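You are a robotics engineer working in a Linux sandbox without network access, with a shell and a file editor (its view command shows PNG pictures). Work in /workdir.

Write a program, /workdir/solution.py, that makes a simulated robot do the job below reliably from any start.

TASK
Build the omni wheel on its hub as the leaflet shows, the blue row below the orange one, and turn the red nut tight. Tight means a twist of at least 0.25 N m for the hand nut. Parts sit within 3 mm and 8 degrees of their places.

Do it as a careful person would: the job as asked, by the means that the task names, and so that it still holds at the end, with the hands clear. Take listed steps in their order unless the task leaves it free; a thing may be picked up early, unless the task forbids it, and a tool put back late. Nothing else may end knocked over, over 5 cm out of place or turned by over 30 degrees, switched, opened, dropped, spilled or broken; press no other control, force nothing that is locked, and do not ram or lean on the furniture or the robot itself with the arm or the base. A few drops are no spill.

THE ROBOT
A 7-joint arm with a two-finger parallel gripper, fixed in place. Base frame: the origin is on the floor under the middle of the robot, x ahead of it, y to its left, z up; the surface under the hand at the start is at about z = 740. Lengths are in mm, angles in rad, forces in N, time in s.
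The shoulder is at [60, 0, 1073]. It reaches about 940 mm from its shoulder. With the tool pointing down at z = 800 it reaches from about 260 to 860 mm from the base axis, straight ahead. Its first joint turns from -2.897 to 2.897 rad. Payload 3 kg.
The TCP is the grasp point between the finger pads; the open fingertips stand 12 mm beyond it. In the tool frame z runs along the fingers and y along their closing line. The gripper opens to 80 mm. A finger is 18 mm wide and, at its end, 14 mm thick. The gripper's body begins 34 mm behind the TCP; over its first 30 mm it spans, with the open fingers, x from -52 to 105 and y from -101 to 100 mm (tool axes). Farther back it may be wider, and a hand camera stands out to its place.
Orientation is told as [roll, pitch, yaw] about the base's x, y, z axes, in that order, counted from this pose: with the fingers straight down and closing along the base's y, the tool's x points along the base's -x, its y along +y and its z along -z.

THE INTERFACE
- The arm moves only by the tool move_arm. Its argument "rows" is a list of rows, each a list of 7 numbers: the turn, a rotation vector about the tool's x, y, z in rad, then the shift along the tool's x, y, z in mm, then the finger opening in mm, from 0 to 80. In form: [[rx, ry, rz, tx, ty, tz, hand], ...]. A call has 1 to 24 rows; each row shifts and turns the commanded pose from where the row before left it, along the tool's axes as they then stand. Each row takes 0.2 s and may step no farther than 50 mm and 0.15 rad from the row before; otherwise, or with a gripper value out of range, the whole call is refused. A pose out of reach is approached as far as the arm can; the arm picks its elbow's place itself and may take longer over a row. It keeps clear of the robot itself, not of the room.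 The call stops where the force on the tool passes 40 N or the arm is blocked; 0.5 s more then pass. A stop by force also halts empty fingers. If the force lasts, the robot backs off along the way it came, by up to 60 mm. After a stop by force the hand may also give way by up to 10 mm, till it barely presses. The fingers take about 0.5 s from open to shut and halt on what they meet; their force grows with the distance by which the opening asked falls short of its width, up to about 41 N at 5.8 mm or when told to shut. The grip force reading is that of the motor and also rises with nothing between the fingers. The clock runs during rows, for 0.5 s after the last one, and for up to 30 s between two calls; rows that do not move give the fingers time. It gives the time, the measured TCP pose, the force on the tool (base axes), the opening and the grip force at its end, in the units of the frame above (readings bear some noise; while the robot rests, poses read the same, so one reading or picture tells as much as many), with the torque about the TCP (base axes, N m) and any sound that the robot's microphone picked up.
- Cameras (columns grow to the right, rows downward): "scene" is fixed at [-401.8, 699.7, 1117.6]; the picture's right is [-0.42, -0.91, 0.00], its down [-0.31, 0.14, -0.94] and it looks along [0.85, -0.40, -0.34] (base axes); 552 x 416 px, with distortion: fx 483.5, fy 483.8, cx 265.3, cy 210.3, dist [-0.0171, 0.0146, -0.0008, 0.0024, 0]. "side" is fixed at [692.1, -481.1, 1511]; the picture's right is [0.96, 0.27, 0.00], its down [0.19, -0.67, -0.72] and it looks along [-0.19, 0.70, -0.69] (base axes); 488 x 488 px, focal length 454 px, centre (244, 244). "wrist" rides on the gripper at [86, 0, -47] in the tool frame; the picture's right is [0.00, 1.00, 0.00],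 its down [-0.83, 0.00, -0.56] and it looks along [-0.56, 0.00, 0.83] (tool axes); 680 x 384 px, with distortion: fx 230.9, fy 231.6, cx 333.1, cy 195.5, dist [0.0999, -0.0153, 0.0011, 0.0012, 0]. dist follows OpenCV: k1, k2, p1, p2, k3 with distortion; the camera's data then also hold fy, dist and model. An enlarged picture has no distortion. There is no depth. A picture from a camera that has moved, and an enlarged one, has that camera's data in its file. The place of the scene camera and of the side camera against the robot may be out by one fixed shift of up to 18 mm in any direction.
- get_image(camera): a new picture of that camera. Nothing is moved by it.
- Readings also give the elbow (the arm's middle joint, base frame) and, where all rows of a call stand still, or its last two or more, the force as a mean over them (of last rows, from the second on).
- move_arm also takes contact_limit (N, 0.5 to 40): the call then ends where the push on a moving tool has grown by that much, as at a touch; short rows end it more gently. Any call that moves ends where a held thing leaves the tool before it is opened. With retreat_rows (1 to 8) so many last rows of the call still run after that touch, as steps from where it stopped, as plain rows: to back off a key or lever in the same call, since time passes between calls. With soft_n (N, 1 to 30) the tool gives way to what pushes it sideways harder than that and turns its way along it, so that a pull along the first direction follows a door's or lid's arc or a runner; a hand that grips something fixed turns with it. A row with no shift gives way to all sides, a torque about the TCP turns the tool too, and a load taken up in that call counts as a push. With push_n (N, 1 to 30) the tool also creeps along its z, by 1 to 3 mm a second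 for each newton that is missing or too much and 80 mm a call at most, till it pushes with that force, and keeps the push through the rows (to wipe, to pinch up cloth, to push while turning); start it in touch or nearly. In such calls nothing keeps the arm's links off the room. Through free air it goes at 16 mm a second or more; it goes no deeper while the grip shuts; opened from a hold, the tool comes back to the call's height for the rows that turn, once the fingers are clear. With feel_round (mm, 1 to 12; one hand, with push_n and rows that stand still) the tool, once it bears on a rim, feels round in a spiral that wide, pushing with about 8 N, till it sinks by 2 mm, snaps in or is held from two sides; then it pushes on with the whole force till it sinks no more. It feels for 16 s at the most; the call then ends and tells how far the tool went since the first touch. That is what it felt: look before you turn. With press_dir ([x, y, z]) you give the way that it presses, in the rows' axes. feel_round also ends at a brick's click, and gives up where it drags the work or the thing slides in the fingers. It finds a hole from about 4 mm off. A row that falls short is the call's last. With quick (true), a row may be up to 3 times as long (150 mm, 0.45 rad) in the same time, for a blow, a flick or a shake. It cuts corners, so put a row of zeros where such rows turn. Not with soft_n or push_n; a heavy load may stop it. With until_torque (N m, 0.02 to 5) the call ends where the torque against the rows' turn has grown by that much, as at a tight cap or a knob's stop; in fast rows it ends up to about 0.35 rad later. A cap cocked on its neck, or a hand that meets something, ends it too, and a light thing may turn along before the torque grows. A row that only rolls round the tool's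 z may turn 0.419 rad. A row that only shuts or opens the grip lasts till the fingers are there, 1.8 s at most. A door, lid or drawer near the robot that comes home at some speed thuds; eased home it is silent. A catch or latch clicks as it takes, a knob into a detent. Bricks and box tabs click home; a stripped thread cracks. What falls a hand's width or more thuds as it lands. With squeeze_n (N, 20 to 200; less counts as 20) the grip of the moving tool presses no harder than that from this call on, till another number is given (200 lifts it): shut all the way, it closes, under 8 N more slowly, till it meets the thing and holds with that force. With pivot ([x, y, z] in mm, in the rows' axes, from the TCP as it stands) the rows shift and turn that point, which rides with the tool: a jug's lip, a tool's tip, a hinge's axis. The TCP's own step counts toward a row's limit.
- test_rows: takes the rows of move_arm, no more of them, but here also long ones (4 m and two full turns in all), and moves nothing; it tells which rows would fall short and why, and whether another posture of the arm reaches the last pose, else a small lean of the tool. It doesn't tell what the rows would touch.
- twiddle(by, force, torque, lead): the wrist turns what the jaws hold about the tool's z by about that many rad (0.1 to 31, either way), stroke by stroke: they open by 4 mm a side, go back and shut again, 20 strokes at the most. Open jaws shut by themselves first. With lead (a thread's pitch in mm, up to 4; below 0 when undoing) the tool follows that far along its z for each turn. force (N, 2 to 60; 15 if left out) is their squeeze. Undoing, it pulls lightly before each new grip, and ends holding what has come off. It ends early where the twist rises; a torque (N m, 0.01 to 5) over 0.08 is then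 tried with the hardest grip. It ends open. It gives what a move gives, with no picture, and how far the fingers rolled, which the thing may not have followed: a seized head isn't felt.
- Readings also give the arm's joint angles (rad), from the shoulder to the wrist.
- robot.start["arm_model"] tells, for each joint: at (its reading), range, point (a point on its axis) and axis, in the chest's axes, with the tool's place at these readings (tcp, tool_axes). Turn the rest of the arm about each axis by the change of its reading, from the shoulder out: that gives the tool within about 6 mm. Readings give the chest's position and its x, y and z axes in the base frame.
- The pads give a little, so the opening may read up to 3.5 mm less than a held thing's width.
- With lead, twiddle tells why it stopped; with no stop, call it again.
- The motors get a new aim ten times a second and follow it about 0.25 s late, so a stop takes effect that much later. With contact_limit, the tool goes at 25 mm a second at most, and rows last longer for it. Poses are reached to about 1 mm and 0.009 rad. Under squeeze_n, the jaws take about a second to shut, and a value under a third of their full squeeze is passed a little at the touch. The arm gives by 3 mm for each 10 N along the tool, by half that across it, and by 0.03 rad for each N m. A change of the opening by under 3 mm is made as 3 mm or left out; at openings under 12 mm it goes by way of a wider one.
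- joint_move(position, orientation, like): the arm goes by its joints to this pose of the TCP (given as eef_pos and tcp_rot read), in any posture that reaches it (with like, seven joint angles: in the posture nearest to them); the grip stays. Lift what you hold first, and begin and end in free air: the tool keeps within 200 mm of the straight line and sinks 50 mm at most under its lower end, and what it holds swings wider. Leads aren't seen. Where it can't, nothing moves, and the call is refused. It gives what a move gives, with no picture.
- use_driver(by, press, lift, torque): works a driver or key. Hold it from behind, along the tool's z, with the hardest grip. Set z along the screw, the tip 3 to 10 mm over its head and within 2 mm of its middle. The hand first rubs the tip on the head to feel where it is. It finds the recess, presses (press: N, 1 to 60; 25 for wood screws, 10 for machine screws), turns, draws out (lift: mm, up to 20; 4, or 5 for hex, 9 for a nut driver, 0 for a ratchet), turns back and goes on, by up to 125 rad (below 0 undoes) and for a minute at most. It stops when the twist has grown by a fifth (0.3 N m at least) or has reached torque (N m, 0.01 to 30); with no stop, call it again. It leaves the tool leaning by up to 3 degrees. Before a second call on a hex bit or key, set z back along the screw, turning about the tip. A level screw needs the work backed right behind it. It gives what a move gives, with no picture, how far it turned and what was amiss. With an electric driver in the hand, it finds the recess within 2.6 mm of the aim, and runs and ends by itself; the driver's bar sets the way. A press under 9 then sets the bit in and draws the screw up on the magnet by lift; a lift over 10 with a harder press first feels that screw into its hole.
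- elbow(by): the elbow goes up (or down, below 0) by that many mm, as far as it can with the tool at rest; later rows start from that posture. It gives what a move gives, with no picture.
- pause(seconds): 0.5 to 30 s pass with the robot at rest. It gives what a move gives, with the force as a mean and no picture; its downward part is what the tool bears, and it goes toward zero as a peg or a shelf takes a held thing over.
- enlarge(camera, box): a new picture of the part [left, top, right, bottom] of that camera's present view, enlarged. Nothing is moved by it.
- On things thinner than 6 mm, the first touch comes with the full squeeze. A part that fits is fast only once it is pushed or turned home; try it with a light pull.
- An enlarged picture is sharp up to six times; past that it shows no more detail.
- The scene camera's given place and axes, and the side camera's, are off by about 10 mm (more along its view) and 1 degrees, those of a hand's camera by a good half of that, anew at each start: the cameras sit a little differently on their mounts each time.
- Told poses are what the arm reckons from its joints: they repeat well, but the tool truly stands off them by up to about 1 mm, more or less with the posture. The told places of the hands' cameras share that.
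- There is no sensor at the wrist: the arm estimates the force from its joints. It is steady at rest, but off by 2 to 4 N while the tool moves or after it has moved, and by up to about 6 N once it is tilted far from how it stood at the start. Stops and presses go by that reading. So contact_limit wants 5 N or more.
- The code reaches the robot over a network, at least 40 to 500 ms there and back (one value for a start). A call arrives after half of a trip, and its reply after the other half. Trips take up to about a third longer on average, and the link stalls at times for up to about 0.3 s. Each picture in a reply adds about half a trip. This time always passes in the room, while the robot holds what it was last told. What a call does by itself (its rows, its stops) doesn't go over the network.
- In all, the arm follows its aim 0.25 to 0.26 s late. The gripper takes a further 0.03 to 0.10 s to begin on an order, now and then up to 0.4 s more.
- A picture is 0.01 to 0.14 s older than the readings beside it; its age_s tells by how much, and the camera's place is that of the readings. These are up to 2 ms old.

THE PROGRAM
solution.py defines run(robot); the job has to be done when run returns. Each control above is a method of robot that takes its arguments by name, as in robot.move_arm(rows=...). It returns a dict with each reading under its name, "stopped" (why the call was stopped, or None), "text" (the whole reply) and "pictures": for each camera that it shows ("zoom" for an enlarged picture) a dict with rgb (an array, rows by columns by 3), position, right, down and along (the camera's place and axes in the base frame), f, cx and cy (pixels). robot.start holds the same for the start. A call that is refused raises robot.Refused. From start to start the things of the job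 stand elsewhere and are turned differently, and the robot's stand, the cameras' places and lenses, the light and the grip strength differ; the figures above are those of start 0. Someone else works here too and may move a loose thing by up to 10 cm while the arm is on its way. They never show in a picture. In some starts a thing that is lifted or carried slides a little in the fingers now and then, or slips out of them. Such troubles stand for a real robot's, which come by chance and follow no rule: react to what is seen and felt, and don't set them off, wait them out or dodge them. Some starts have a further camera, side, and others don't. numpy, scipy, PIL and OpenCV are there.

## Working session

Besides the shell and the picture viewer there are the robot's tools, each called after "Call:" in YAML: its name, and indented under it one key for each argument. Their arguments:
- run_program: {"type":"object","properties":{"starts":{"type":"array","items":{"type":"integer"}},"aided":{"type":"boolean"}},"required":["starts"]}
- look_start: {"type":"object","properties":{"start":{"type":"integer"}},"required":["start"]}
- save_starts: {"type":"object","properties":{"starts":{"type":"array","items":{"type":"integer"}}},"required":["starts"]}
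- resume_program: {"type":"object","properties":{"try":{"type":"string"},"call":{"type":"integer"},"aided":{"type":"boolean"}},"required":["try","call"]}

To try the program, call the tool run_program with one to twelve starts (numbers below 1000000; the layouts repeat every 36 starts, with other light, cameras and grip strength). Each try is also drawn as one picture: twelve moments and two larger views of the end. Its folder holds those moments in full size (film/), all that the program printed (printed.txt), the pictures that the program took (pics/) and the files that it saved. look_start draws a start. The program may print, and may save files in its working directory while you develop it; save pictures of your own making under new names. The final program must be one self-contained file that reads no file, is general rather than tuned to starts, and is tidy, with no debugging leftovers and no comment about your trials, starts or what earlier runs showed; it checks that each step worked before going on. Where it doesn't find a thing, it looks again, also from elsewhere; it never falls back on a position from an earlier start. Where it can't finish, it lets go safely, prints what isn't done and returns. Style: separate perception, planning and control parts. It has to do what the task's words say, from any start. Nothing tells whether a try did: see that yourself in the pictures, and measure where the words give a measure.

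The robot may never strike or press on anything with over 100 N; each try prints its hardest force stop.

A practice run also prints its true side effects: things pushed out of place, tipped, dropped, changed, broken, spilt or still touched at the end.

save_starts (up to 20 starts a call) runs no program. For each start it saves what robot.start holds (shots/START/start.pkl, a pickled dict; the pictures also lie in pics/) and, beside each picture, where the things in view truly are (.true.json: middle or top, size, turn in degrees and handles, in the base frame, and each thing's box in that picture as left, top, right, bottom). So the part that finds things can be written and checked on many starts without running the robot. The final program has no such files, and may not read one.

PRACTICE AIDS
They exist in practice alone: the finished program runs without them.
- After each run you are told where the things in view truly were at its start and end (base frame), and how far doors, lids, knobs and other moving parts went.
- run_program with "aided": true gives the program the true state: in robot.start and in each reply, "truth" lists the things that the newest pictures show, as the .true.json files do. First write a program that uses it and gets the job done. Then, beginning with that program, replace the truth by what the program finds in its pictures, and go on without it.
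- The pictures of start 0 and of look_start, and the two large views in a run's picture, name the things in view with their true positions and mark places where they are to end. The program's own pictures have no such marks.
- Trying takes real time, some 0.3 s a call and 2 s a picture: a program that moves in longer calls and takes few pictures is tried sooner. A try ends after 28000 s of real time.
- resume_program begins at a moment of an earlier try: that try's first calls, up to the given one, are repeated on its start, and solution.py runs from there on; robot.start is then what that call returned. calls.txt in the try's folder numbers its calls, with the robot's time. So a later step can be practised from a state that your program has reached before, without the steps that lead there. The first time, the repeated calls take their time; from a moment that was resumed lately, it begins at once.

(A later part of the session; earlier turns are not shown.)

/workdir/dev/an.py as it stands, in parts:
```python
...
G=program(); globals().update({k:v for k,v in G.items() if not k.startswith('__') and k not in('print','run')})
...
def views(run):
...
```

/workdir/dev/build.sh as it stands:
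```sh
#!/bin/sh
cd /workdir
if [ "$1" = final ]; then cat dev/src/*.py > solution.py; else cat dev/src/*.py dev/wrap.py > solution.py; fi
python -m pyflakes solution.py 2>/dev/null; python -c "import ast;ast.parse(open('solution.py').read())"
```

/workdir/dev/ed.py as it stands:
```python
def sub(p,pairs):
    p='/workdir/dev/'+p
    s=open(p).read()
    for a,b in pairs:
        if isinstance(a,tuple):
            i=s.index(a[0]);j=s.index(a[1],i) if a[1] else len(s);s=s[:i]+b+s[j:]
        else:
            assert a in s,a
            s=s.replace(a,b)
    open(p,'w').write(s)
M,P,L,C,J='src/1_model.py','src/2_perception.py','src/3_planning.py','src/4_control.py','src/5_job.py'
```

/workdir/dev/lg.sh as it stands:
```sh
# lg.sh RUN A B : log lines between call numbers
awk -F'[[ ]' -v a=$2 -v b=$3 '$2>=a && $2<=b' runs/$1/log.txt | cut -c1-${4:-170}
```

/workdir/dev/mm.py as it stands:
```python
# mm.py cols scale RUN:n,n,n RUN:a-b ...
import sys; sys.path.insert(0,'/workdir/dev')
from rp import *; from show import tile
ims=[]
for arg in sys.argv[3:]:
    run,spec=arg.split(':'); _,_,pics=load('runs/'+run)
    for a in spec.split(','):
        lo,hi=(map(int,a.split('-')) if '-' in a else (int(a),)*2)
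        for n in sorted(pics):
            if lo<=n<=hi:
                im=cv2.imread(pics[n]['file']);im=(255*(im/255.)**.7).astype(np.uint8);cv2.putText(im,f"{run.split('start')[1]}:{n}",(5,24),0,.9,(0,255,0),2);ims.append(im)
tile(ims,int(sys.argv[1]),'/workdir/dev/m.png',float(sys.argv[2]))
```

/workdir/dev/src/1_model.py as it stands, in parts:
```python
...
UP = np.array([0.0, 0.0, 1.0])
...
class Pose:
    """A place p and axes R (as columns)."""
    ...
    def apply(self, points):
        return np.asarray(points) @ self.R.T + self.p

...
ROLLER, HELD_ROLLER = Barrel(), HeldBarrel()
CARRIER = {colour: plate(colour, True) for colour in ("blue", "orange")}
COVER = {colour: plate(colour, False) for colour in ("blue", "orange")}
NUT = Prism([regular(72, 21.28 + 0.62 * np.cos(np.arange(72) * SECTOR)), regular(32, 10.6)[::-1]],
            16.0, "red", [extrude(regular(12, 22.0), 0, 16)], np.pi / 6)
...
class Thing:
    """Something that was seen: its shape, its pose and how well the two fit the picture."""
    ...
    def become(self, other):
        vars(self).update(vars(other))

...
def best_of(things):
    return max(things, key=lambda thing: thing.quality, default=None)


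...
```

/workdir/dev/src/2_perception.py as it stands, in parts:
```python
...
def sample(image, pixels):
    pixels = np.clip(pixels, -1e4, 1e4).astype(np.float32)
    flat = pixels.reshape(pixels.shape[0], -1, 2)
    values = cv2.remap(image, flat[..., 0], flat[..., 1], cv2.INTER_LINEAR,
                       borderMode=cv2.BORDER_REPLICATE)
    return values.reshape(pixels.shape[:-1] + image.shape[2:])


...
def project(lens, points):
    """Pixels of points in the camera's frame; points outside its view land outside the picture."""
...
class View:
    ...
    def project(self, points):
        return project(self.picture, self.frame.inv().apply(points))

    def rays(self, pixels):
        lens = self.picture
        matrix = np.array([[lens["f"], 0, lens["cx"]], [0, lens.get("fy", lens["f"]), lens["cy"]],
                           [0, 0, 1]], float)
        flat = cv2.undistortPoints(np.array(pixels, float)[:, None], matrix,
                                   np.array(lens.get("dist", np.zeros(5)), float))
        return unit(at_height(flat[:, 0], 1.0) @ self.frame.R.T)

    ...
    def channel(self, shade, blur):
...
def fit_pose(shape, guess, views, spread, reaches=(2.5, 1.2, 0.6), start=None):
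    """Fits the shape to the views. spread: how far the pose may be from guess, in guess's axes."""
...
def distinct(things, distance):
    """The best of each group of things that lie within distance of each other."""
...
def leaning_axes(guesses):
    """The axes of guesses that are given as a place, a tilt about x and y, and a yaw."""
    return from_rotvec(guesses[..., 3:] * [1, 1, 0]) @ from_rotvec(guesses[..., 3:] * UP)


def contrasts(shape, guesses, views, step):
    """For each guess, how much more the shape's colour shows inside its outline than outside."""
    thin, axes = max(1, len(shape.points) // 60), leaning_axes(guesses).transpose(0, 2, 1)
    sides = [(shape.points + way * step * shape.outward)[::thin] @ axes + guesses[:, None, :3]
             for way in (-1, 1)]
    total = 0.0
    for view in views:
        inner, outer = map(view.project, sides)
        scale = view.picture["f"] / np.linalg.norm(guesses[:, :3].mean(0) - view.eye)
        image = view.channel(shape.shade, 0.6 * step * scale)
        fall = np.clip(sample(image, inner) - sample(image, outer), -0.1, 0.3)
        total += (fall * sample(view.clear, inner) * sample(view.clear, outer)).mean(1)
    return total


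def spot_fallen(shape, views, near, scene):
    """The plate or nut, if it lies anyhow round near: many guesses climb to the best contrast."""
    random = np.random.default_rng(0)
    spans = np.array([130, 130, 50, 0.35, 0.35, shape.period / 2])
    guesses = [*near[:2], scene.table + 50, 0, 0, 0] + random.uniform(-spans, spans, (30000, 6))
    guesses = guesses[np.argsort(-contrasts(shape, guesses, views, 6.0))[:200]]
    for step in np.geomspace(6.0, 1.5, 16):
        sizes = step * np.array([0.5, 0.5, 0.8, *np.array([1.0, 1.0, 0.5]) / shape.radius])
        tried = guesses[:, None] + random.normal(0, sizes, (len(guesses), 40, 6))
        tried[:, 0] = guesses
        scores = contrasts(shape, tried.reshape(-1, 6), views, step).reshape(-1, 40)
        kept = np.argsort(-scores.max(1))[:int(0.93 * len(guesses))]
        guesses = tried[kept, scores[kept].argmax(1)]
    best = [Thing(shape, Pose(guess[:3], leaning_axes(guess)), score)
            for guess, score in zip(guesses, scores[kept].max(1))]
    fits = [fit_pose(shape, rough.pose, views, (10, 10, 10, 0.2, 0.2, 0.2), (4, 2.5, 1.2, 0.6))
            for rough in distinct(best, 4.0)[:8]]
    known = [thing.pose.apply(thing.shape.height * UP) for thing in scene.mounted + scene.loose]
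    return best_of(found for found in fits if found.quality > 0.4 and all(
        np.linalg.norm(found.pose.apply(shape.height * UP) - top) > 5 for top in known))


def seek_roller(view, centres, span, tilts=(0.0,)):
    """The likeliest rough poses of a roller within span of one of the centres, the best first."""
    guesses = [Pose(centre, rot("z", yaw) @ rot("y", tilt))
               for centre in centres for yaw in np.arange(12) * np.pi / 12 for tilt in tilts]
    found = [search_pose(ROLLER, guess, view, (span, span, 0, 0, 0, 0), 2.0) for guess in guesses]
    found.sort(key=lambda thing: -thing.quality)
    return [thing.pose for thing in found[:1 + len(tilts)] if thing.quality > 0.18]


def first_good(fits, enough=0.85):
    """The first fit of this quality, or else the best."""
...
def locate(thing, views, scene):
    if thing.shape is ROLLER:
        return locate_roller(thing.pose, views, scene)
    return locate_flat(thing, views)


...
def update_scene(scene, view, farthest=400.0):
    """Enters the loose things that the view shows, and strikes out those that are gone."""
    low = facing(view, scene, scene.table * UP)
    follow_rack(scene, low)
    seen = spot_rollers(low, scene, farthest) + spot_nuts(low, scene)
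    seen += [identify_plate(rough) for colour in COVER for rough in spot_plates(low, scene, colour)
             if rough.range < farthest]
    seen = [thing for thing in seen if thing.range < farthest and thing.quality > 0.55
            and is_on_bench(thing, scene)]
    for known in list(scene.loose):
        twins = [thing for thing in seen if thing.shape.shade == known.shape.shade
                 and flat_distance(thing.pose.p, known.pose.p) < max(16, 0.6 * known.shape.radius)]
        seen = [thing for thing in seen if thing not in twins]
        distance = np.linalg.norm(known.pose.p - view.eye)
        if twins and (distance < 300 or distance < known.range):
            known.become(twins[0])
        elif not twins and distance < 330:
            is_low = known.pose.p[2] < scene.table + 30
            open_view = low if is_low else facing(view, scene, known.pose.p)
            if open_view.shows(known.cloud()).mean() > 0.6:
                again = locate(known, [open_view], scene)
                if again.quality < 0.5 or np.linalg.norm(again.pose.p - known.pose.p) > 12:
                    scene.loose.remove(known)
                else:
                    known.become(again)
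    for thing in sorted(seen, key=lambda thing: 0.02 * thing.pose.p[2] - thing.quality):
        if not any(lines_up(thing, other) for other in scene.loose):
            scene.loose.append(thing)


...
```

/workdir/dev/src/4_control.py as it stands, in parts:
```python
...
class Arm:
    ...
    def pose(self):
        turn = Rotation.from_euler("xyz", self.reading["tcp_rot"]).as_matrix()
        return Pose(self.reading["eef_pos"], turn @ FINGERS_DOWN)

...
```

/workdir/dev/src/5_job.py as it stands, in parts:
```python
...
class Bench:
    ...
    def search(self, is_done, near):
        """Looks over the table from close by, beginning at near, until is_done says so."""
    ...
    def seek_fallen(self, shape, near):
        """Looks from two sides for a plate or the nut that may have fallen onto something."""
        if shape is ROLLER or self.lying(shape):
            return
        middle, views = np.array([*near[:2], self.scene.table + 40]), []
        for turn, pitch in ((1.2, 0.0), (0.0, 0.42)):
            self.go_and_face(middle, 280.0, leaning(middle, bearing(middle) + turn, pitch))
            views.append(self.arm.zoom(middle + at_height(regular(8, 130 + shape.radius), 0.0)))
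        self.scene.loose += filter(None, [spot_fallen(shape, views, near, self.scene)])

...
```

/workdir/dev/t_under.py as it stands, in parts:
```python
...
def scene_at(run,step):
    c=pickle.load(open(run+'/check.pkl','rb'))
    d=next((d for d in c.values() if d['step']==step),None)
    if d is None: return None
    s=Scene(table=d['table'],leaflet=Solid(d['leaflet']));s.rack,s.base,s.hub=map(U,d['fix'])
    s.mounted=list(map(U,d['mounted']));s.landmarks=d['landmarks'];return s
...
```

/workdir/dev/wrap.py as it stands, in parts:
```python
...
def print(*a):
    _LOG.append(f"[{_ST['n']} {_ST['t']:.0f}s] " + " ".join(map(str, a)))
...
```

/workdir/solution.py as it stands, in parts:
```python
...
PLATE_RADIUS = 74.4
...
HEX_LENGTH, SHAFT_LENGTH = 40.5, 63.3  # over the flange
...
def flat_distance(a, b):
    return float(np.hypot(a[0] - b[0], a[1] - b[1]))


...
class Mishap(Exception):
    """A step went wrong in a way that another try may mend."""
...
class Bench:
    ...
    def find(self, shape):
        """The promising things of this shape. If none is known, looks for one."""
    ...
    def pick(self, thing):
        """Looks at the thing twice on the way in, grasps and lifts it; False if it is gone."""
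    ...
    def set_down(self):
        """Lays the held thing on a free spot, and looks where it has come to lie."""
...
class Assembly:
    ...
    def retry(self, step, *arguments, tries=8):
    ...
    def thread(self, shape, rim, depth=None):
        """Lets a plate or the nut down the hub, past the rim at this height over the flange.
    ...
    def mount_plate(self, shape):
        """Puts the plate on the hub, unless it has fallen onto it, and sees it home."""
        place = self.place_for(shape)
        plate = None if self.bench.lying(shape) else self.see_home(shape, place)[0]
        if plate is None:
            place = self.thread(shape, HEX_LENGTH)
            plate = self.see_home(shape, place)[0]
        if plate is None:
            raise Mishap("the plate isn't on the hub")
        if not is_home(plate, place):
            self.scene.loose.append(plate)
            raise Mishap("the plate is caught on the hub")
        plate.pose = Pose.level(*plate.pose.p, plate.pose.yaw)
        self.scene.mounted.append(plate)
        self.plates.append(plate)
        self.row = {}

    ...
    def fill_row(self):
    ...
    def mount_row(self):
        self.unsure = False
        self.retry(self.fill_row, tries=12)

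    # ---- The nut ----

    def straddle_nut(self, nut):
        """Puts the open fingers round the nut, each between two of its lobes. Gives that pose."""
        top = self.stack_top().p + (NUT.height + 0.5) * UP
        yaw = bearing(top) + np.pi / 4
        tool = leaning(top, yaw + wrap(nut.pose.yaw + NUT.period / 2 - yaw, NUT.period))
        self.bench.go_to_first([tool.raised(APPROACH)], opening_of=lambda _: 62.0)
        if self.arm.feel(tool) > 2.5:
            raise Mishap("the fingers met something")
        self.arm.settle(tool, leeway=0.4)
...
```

```bash
cd /workdir && for s in 336 337 338 339 340 341; do echo == $s; grep -h "DROP\|FALLEN\|Trying\|gone\|final=False\|ONHUB.*q 0.[0-5]" runs/036_start$s/log.txt | grep -v "for a test" | cut -c1-130 | head -24; done
```

```text
== 336
[71 134s]  gone
[99 174s]  picked final=False gap 49.1 open 62 tilt 1 hand [0. 0. 6.] yaw 90
[122 204s] DROP blueCarrier r 93 [377.5 426.4 875.5]
[263 370s] DROP roller r 85 [452.1 331.8 845.5]
[288 404s]  picked final=False gap 48.4 open 62 tilt 1 hand [0.  0.  8.5] yaw 98
[359 496s] DROP blueCover r 18 [455.6 426.1 870.9]
[378 515s] FALLEN blueCover [361.1 500.9 764.6] yaw 24.8 tilt 19.8 q 0.92
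[420 569s] DROP orangeCarrier r 100 [429.2 506.5 875.4]
[433 584s] ONHUB orangeCarrier [469.8 413.6 832.9] yaw -4.0 tilt 0.9 q 0.03 dz 35.2 dyaw 11.4
[439 590s] FALLEN orangeCarrier [416.2 524.6 771.4] yaw 7.3 tilt 23.9 q 0.86
[575 757s] DROP roller r 80 [469.7 334.5 844.5]
[619 807s]  picked final=False gap 48.6 open 62 tilt 1 hand [0. 0. 6.] yaw -82
[667 868s]  picked final=False gap 56.9 open 74 tilt 22 hand [ 0.  0. 17.] yaw -90
[689 896s] DROP orangeCover r 56 [436.9 460.6 875.4]
[742 966s] DROP nut r 69 [504.  355.  862.6]
[755 979s] ONHUB nut [470.8 412.6 864.6] yaw 32.2 tilt 13.0 q 0.10 dz 44.7 dyaw 17.6
[761 985s] FALLEN nut [506.9 246.9 750.8] yaw -28.3 tilt 34.1 q 0.87
[770 998s]  gone
[776 1004s] FALLEN None
[788 1018s]  gone
[794 1025s] FALLEN None
[871 1144s] FALLEN None
== 337
[113 221s] DROP blueCarrier r 19 [416.1 381.7 874.6]
[126 237s] ONHUB blueCarrier [435.1 377.3 813.6] yaw 38.1 tilt 0.7 q 0.03 dz 39.3 dyaw 23.1
[132 245s] FALLEN blueCarrier [353.9 383.3 759.2] yaw 1.6 tilt 14.3 q 0.91
[267 429s] DROP roller r 85 [420.6 294.  844.9]
[290 466s]  picked final=False gap 37.1 open 48 tilt 2 hand [ 0.   0.  15.8] yaw 90
[366 580s] DROP blueCover r 59 [387.4 412.9 871.1]
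[385 606s] FALLEN None
[478 775s] FALLEN None
== 338
[76 154s] DROP blueCarrier r 46 [321.3 393.6 875.5]
[215 342s] Trying again: a move was cut short (stopped in row 10: the held thing left the tool; the commanded pose is now the meas
[291 455s] DROP blueCover r 53 [318.  404.8 867.8]
[304 471s] ONHUB blueCover [364.6 377.6 779.1] yaw 14.8 tilt 0.1 q 0.58 dz -8.7 dyaw -0.6
[310 478s] FALLEN blueCover [319.4 403.  795.5] yaw 23.6 tilt 3.0 q 0.90
[352 540s] DROP orangeCarrier r 40 [356.8 416.9 876.1]
[445 666s] Trying again: a move was cut short (stopped in row 4: the held thing left the tool; the commanded pose is now the measu
[518 774s] DROP roller r 87 [418.8 310.4 844. ]
[595 883s] Trying again: a move was cut short (stopped in row 7: the held thing left the tool; the commanded pose is now the measu
[642 944s] Trying again: a move was cut short (stopped in row 3: the held thing left the tool; the commanded pose is now the measu
== 339
[72 125s]  picked final=False gap 49.0 open 62 tilt 0 hand [0. 0. 6.] yaw -90
[115 180s] DROP blueCarrier r 49 [460.2 290.5 875.4]
[161 227s]  gone
[268 331s] DROP roller r 82 [423.9 303.9 846.7]
[292 359s]  picked final=False gap 20.4 open 37 tilt 21 hand [-2.  -0.4  5.6] yaw -170
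[364 440s] DROP blueCover r 92 [425.6 352.5 867.1]
[420 495s] Trying again: the plate is caught on the hub.
[433 510s]  picked final=False gap 12.0 open 24 tilt 8 hand [ 35.1 -20.3  15.6] yaw -30
[495 577s] DROP orangeCarrier r 101 [468.7 402.4 875.2]
[508 588s] ONHUB orangeCarrier [505.7 307.6 841. ] yaw -4.8 tilt 0.4 q 0.03 dz 43.0 dyaw 9.9
[514 593s] FALLEN orangeCarrier [460.1 416.9 771.1] yaw 2.8 tilt 24.4 q 0.78
[651 739s] DROP roller r 71 [487.7 239.7 847.7]
[716 813s]  gone
[726 828s]  picked final=False gap 48.2 open 62 tilt 1 hand [ 0.6 -4.   6. ] yaw -82
[771 874s]  picked final=False gap 56.8 open 74 tilt 15 hand [ 0.   0.  16.4] yaw -90
[793 898s] DROP orangeCover r 18 [497.6 324.5 872.3]
[806 908s] ONHUB orangeCover [506.  308.3 803.2] yaw -14.7 tilt 0.4 q 0.54 dz -8.4 dyaw 0.1
[812 913s] FALLEN orangeCover [481.  342.5 826.1] yaw -12.6 tilt 18.4 q 0.71
[851 964s]  picked final=False gap 41.8 open 49 tilt 30 hand [-6.4 -1.7 17.5] yaw 15
[874 991s] DROP nut r 84 [516.4 391.6 859.8]
[891 1012s]  picked final=False gap 41.8 open 57 tilt 30 hand [ 1.7  6.4 17.5] yaw -105
== 340
[42 70s] Trying again: the camera couldn't be calibrated.
[142 260s] DROP blueCarrier r 28 [457.7 -17.5 874.3]
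[155 278s] ONHUB blueCarrier [475.6 -39.1 771.7] yaw -29.6 tilt 0.4 q 0.03 dz -2.7 dyaw 0.2
[161 285s] FALLEN blueCarrier [409.6 -10.7 758.6] yaw -23.5 tilt 14.7 q 0.88
[229 385s]  picked final=False gap 48.4 open 62 tilt 0 hand [0. 0. 6.] yaw 82
[267 438s] Trying again: the fingers met something.
[363 566s] DROP roller r 89 [ 446.7 -123.9  845.5]
[386 600s]  picked final=False gap 36.7 open 48 tilt 1 hand [ 0.   0.  15.8] yaw 90
[467 717s] DROP blueCover r 55 [466.8  14.7 870. ]
[480 732s] ONHUB blueCover [474.3 -39.8 779.5] yaw -29.9 tilt 0.1 q 0.48 dz -8.5 dyaw 0.1
[486 739s] FALLEN blueCover [467.4  13.8 795. ] yaw -26.3 tilt 5.3 q 0.83
[535 805s] Trying again: the plate is caught on the hub.
[548 824s]  picked final=False gap 12.3 open 24 tilt 7 hand [ -0.  -40.5  15.6] yaw -90
[606 916s] Trying again: the plate is caught on the hub.
[621 937s]  picked final=False gap 12.3 open 24 tilt 13 hand [ 35.1 -20.3  16.4] yaw -30
[678 1019s] Trying again: the plate is caught on the hub.
[697 1046s]  picked final=False gap 12.0 open 24 tilt 7 hand [ -0.  -40.5  15.6] yaw -90
[754 1132s] Trying again: the plate is caught on the hub.
[767 1150s]  picked final=False gap 11.8 open 24 tilt 13 hand [ 35.1 -20.3  16.4] yaw -30
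[824 1230s] Trying again: the plate is caught on the hub.
[838 1248s]  picked final=False gap 11.8 open 24 tilt 7 hand [ -0.  -40.5  15.6] yaw -90
[892 1326s] Trying again: the plate is caught on the hub.
[905 1346s]  picked final=False gap 11.8 open 24 tilt 7 hand [ -0.  -40.5  15.6] yaw -90
[961 1425s] Trying again: the plate is caught on the hub.
== 341
[87 144s]  picked final=False gap 49.1 open 62 tilt 0 hand [0. 0. 6.] yaw -90
[123 193s]  picked final=False gap 47.2 open 62 tilt 1 hand [0. 0. 6.] yaw 74
[146 225s] DROP blueCarrier r 19 [380.5 413.3 874.6]
[159 236s] ONHUB blueCarrier [399.7 413.  774.5] yaw 14.4 tilt 1.3 q 0.04 dz 0.6 dyaw -0.3
[165 241s] FALLEN None
[252 368s] FALLEN None
```

```bash
cd /workdir && python dev/mm.py 3 0.8 036_start336:758-761,764-790 036_start337:380-385 036_start341:160-165 036_start340:484-486; sh dev/lg.sh 036_start336 761 795 200 | cut -c1-170
```

```text
[761 985s] FALLEN nut [506.9 246.9 750.8] yaw -28.3 tilt 34.1 q 0.87
[767 995s]  measured False nut [503.8 249.8 751.2] yaw -1.9 tilt 2.0 q 0.68 fit 0.31
[770 998s]  gone
[776 1004s] FALLEN None
[785 1016s]  measured False nut [503.9 249.7 750.8] yaw -0.9 tilt 1.2 q 0.69 fit 0.29
[788 1018s]  gone
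[794 1025s] FALLEN None
```

View /workdir/dev/m.png

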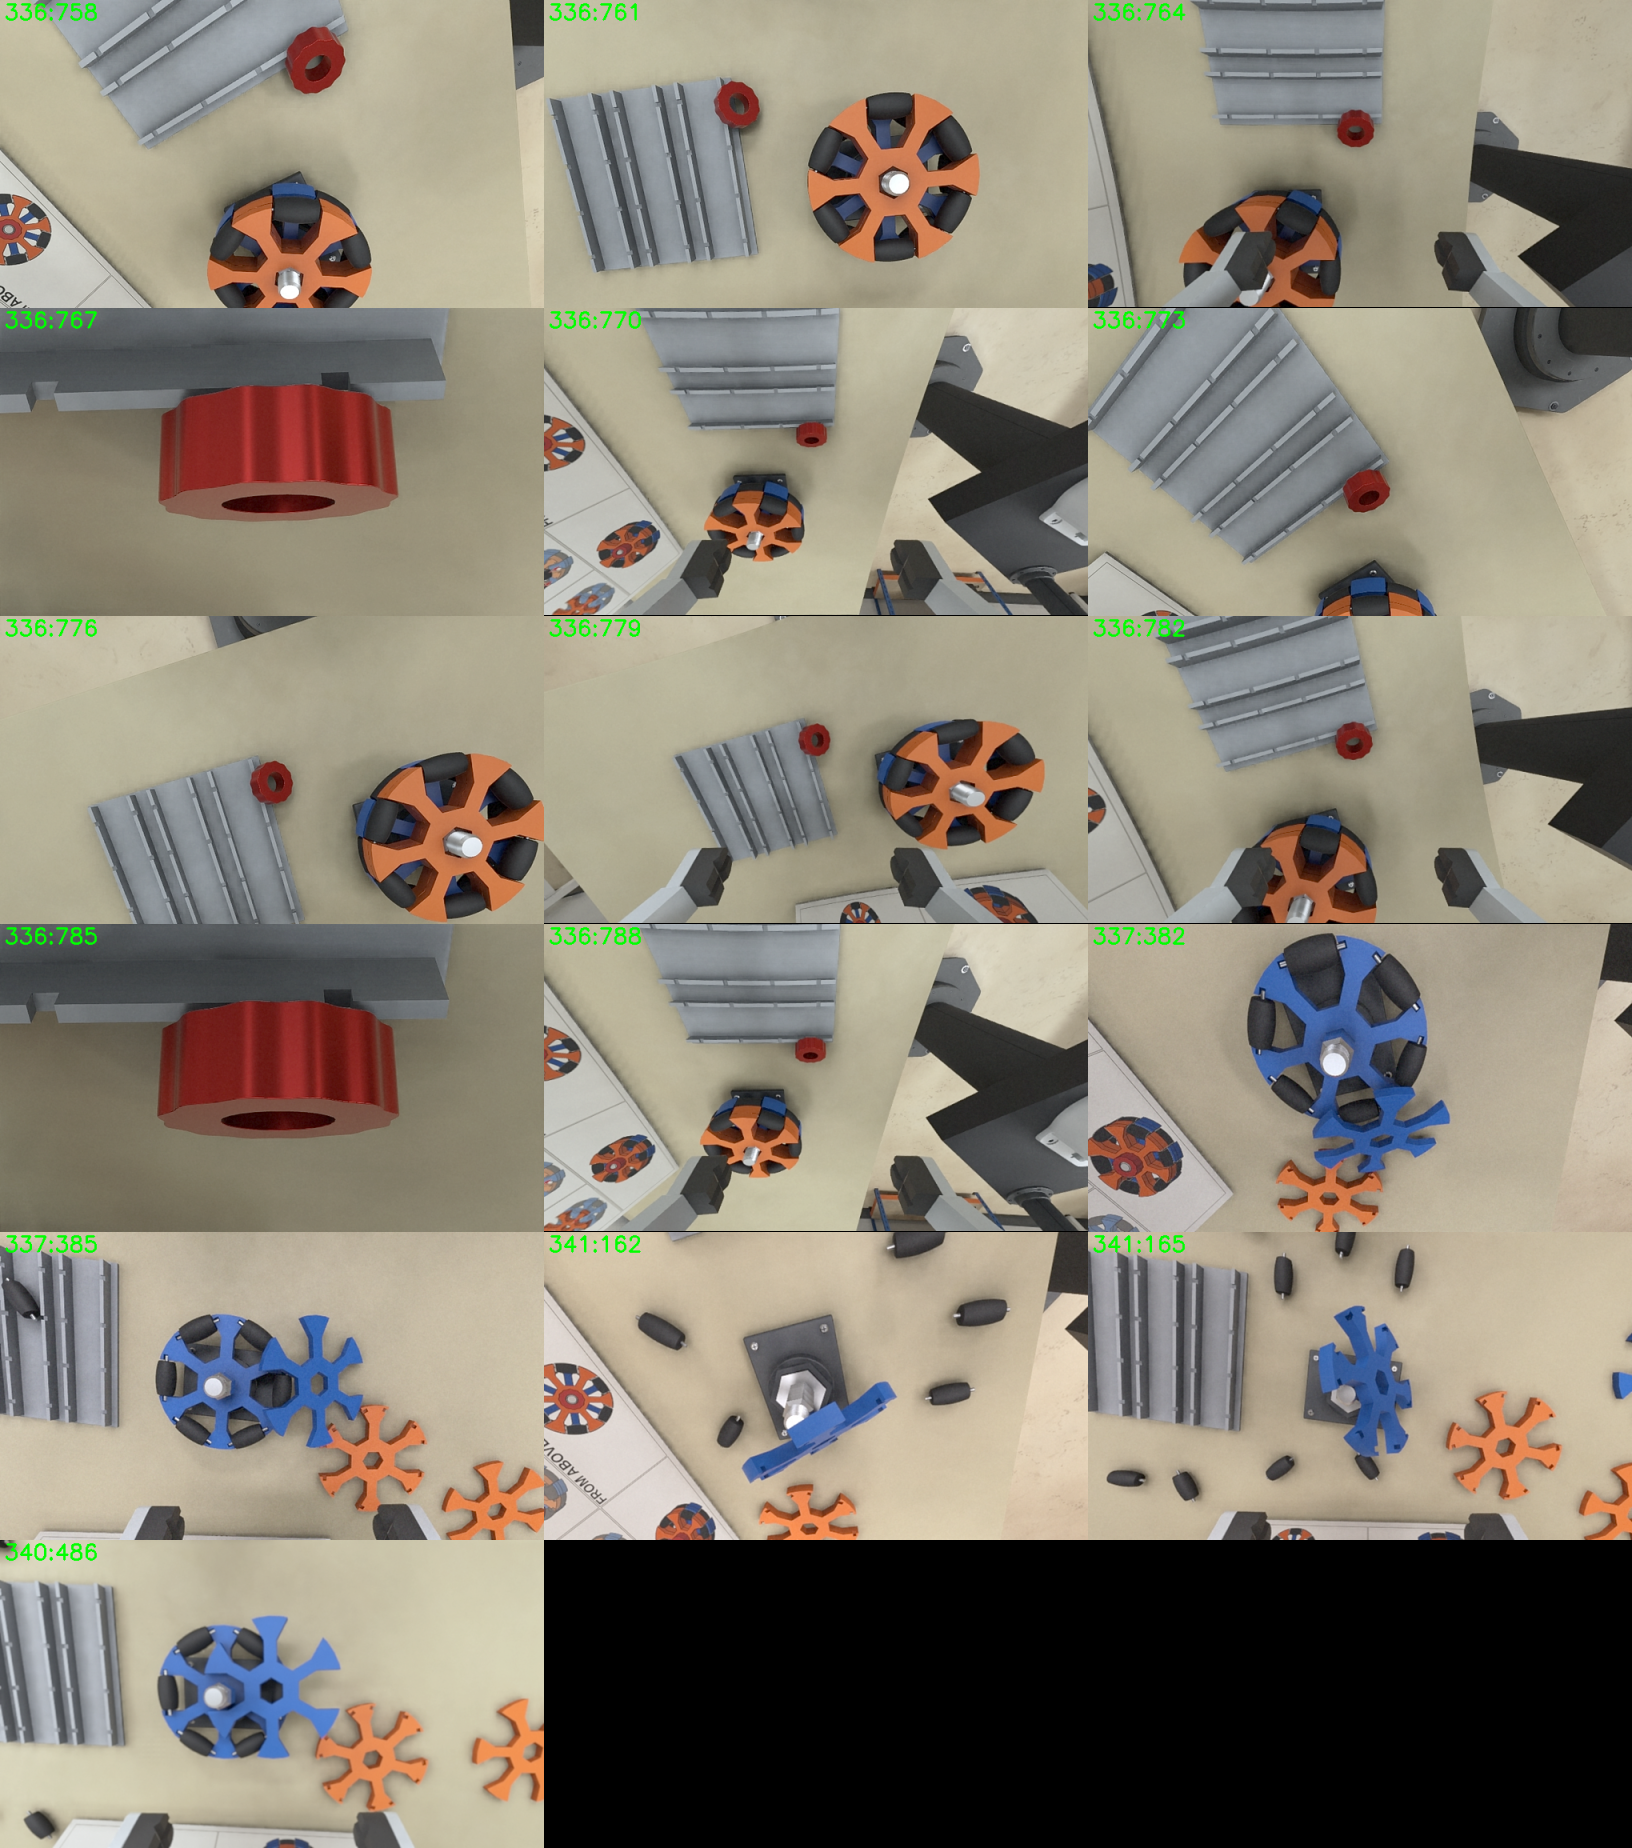

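```bash
cd /workdir && python - <<'E'
import sys;sys.path.insert(0,'dev')
from ed import *
sub(P,[(('def contrasts(','def seek_roller(view'),'''def contrasts(shape, guesses, views, step):
    """For each guess, how much more the shape's colour shows inside its outline than outside."""
    thin, axes, total = max(1, len(shape.points) // 60), leaning_axes(guesses), 0.0
    points, outward, places = shape.points[::thin], shape.outward[::thin], guesses[:, None, :3]
    for view in views:
        shows_side = (((view.eye - places) @ axes - points) * outward).sum(-1, keepdims=True) > 0
        outline = points - shows_side * shape.height * UP
        inner, outer = (view.project((outline + way * step * outward) @ axes.swapaxes(1, 2) + places)
                        for way in (-1, 1))
        scale = view.picture["f"] / np.linalg.norm(places.mean(0) - view.eye)
        image = view.channel(shape.shade, 0.6 * step * scale)
        fall = np.clip(sample(image, inner) - sample(image, outer), -0.1, 0.3)
        total += (fall * sample(view.clear, inner) * sample(view.clear, outer)).mean(1)
    return total


def climb_to_contrast(shape, views, foot, tilt):
    """The shape at the best poses that many guesses round foot, of about this tilt, climb to."""
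    random = np.random.default_rng(0)
    spans = np.array([130, 130, 45, tilt, tilt, shape.period / 2])
    guesses = np.r_[foot + 45 * UP, 0, 0, 0] + random.uniform(-spans, spans, (30000, 6))
    guesses = guesses[np.argsort(-contrasts(shape, guesses, views, 6.0))[:200]]
    for step in np.geomspace(6.0, 1.5, 16):
        sizes = step * np.array([0.5, 0.5, 0.8, *np.array([1.0, 1.0, 0.5]) / shape.radius])
        tried = guesses[:, None] + random.normal(0, sizes, (len(guesses), 40, 6))
        tried[:, 0] = guesses
        scores = contrasts(shape, tried.reshape(-1, 6), views, step).reshape(-1, 40)
        kept = np.argsort(-scores.max(1))[:int(0.93 * len(guesses))]
        guesses = tried[kept, scores[kept].argmax(1)]
    return distinct([Thing(shape, Pose(guess[:3], leaning_axes(guess)), score)
                     for guess, score in zip(guesses, scores[kept].max(1))], 4.0)[:8]


def spot_fallen(shape, views, foot, scene):
    """The plate or the nut, if it lies or leans anyhow round this point of the table."""
    known = [thing.pose.apply(thing.shape.height * UP) for thing in scene.mounted + scene.loose]
    fits = (fit_pose(shape, rough.pose, views, (10, 10, 10, 0.2, 0.2, 0.2), (4, 2.5, 1.2, 0.6))
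            for tilt in (0.3, 0.7, 1.2) for rough in climb_to_contrast(shape, views, foot, tilt))
    new = (found for found in fits if found.quality > 0.4 and found.pose.R[2, 2] > 0.2 and all(
        np.linalg.norm(found.pose.apply(shape.height * UP) - top) > 5 for top in known))
    return first_good(new, 0.7)


'''),
('''        if twins and (distance < 300 or distance < known.range):
            known.become(twins[0])
''','''        if twins and known.shape is not ROLLER and known.pose.tilt > 0.15:
            known.become(best_of([locate(known, [low], scene), twins[0]]))
        elif twins and (distance < 300 or distance < known.range):
            known.become(twins[0])
''')])
sub(J,[('''        middle, views = np.array([*near[:2], self.scene.table + 40]), []
''','''        foot, views = np.array([*near[:2], self.scene.table]), []
        middle = foot + 40 * UP
'''),("spot_fallen(shape, views, near, self.scene)","spot_fallen(shape, views, foot, self.scene)")])
E
sed -n '/^def first_good/,/^def behind_rails/p' dev/src/2_perception.py; sed -n '/^class Assembly/,/def retry/p' dev/src/5_job.py
cat > dev/t_fall.py <<'E'
from t_under import *
import re
for run in sorted(glob.glob('runs/036_start*')):
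    V,log,pics,tb=views(run);step=0
    for l in log.split('\n'):
        m=re.search(r'STEP (\d)',l)
        if m: step=int(m.group(1))
        if 'FALLEN' in l:
            n=int(l[1:].split()[0]);ns=[k for k in sorted(pics) if k<=n][-2:]
            s=scene_at(run,step);shape={2:CARRIER['blue'],4:COVER['blue'],5:CARRIER['orange'],7:COVER['orange'],8:NUT}[step]
            vs=[V(k) for k in ns];v=vs[-1]
            ray=v.rays([[v.picture['rgb'].shape[1]/2,v.picture['rgb'].shape[0]/2]])[0];foot=v.eye+ray*(tb+40-v.eye[2])/ray[2]-40*UP
            t0=time.time();r=spot_fallen(shape,vs,foot,s)
            print(run[-3:],n,l[l.index('FALLEN')+7:][-48:],'->',G['_f'](r)[-48:],round(time.time()-t0))
E
python dev/t_fall.py
```

```text
def first_good(fits, enough=0.85):
    """The first fit of this quality, or else the best."""
    tried = []
    for thing in fits:
        tried.append(thing)
        if thing.quality > enough:
            break
    return best_of(tried)


def behind_rails(view, scene, point):
class Assembly:
    """Puts the parts on the hub."""

    def __init__(self, bench):
        self.bench, self.arm, self.scene = bench, bench.arm, bench.scene
        self.plates = []    # those on the hub, from the lowest up
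        self.row = {}       # the rollers in the top carrier, by slot
        self.unsure = False  # whether the row has to be looked at before work on it goes on

    def retry(self, step, *arguments, tries=8):
336 378 er [361.1 500.9 764.6] yaw 24.8 tilt 19.8 q 0.92 -> 361.09 500.91 764.63] yaw -36.8 tilt 19.8 q 0.91 9
336 439 ier [416.2 524.6 771.4] yaw 7.3 tilt 23.9 q 0.86 ->  [416.24 524.59 771.37] yaw 7.3 tilt 23.9 q 0.87 4
336 761 t [506.9 246.9 750.8] yaw -28.3 tilt 34.1 q 0.87 ->  [506.94 246.96 750.83] yaw 4.3 tilt 34.2 q 0.78 6
336 776 None -> [506.56 247.34 751.06] yaw 31.2 tilt 34.1 q 0.58 16
336 794 None ->  [506.7  246.94 751.71] yaw 4.3 tilt 34.0 q 0.59 16
336 871 None -> None 17
337 132 ier [353.9 383.3 759.2] yaw 1.6 tilt 14.3 q 0.91 ->  [353.84 383.25 759.15] yaw 1.6 tilt 14.2 q 0.91 4
337 385 None -> 353.67 441.07 776.21] yaw -33.4 tilt 28.8 q 0.81 3
337 478 None -> 354.32 441.21 776.14] yaw -33.3 tilt 28.8 q 0.85 8
338 310 ver [319.4 403.  795.5] yaw 23.6 tilt 3.0 q 0.90 ->  [319.44 402.98 795.56] yaw 23.6 tilt 3.0 q 0.92 4
339 514 ier [460.1 416.9 771.1] yaw 2.8 tilt 24.4 q 0.78 ->  [460.12 416.88 771.07] yaw 2.8 tilt 24.3 q 0.78 3
339 812 r [481.  342.5 826.1] yaw -12.6 tilt 18.4 q 0.71 -> 481.01 342.53 826.06] yaw -12.6 tilt 18.4 q 0.71 3
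340 161 r [409.6 -10.7 758.6] yaw -23.5 tilt 14.7 q 0.88 -> [409.57 -10.72 758.6 ] yaw 37.3 tilt 14.7 q 0.89 3
340 486 er [467.4  13.8 795. ] yaw -26.3 tilt 5.3 q 0.83 -> [467.36  13.81 794.96] yaw -26.3 tilt 5.2 q 0.82 3
341 165 None -> None 11
341 252 None -> None 11
```

```bash
cd /workdir && python - <<'E'
import sys;sys.path.insert(0,'dev')
from ed import *
sub(P,[("for tilt in (0.3, 0.7, 1.2) for rough","for tilt in (0.3, 0.7) for rough"),
('''        inner, outer = (view.project((outline + way * step * outward) @ axes.swapaxes(1, 2) + places)
                        for way in (-1, 1))''','''        inner, outer = (view.project(places + side @ axes.swapaxes(1, 2))
                        for side in (outline - step * outward, outline + step * outward))''')])
sub(J,[('''        if plate is None:
            place = self.thread(shape, HEX_LENGTH)
''','''        if plate is None:
            if self.unsure and shape in COVER.values():
                self.mend_row(shape)
            self.unsure = True
            place = self.thread(shape, HEX_LENGTH)
'''),
('''        self.retry(self.fill_row, tries=12)
''','''        self.retry(self.fill_row, tries=12)
        self.unsure = False

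    def mend_row(self, shape):
        """After a mishap with the cover: gets it off the wheel, and sees to the rollers again."""
        cover = self.bench.find(shape)[0]
        if flat_distance(cover.pose.p, self.scene.hub.pose.p) < 2 * PLATE_RADIUS:
            if not self.bench.pick(cover):
                raise Mishap("the cover isn't where it was seen")
            self.bench.set_down()
        self.fill_row()
''')])
E
sh dev/build.sh; sed -i 's/^PLATE_DROPS, ROLLER_DROPS = .*/PLATE_DROPS, ROLLER_DROPS = 1, (3,)/' dev/xdrop2.py; cat dev/xdrop2.py >> solution.py
```

```text
(no output)
```

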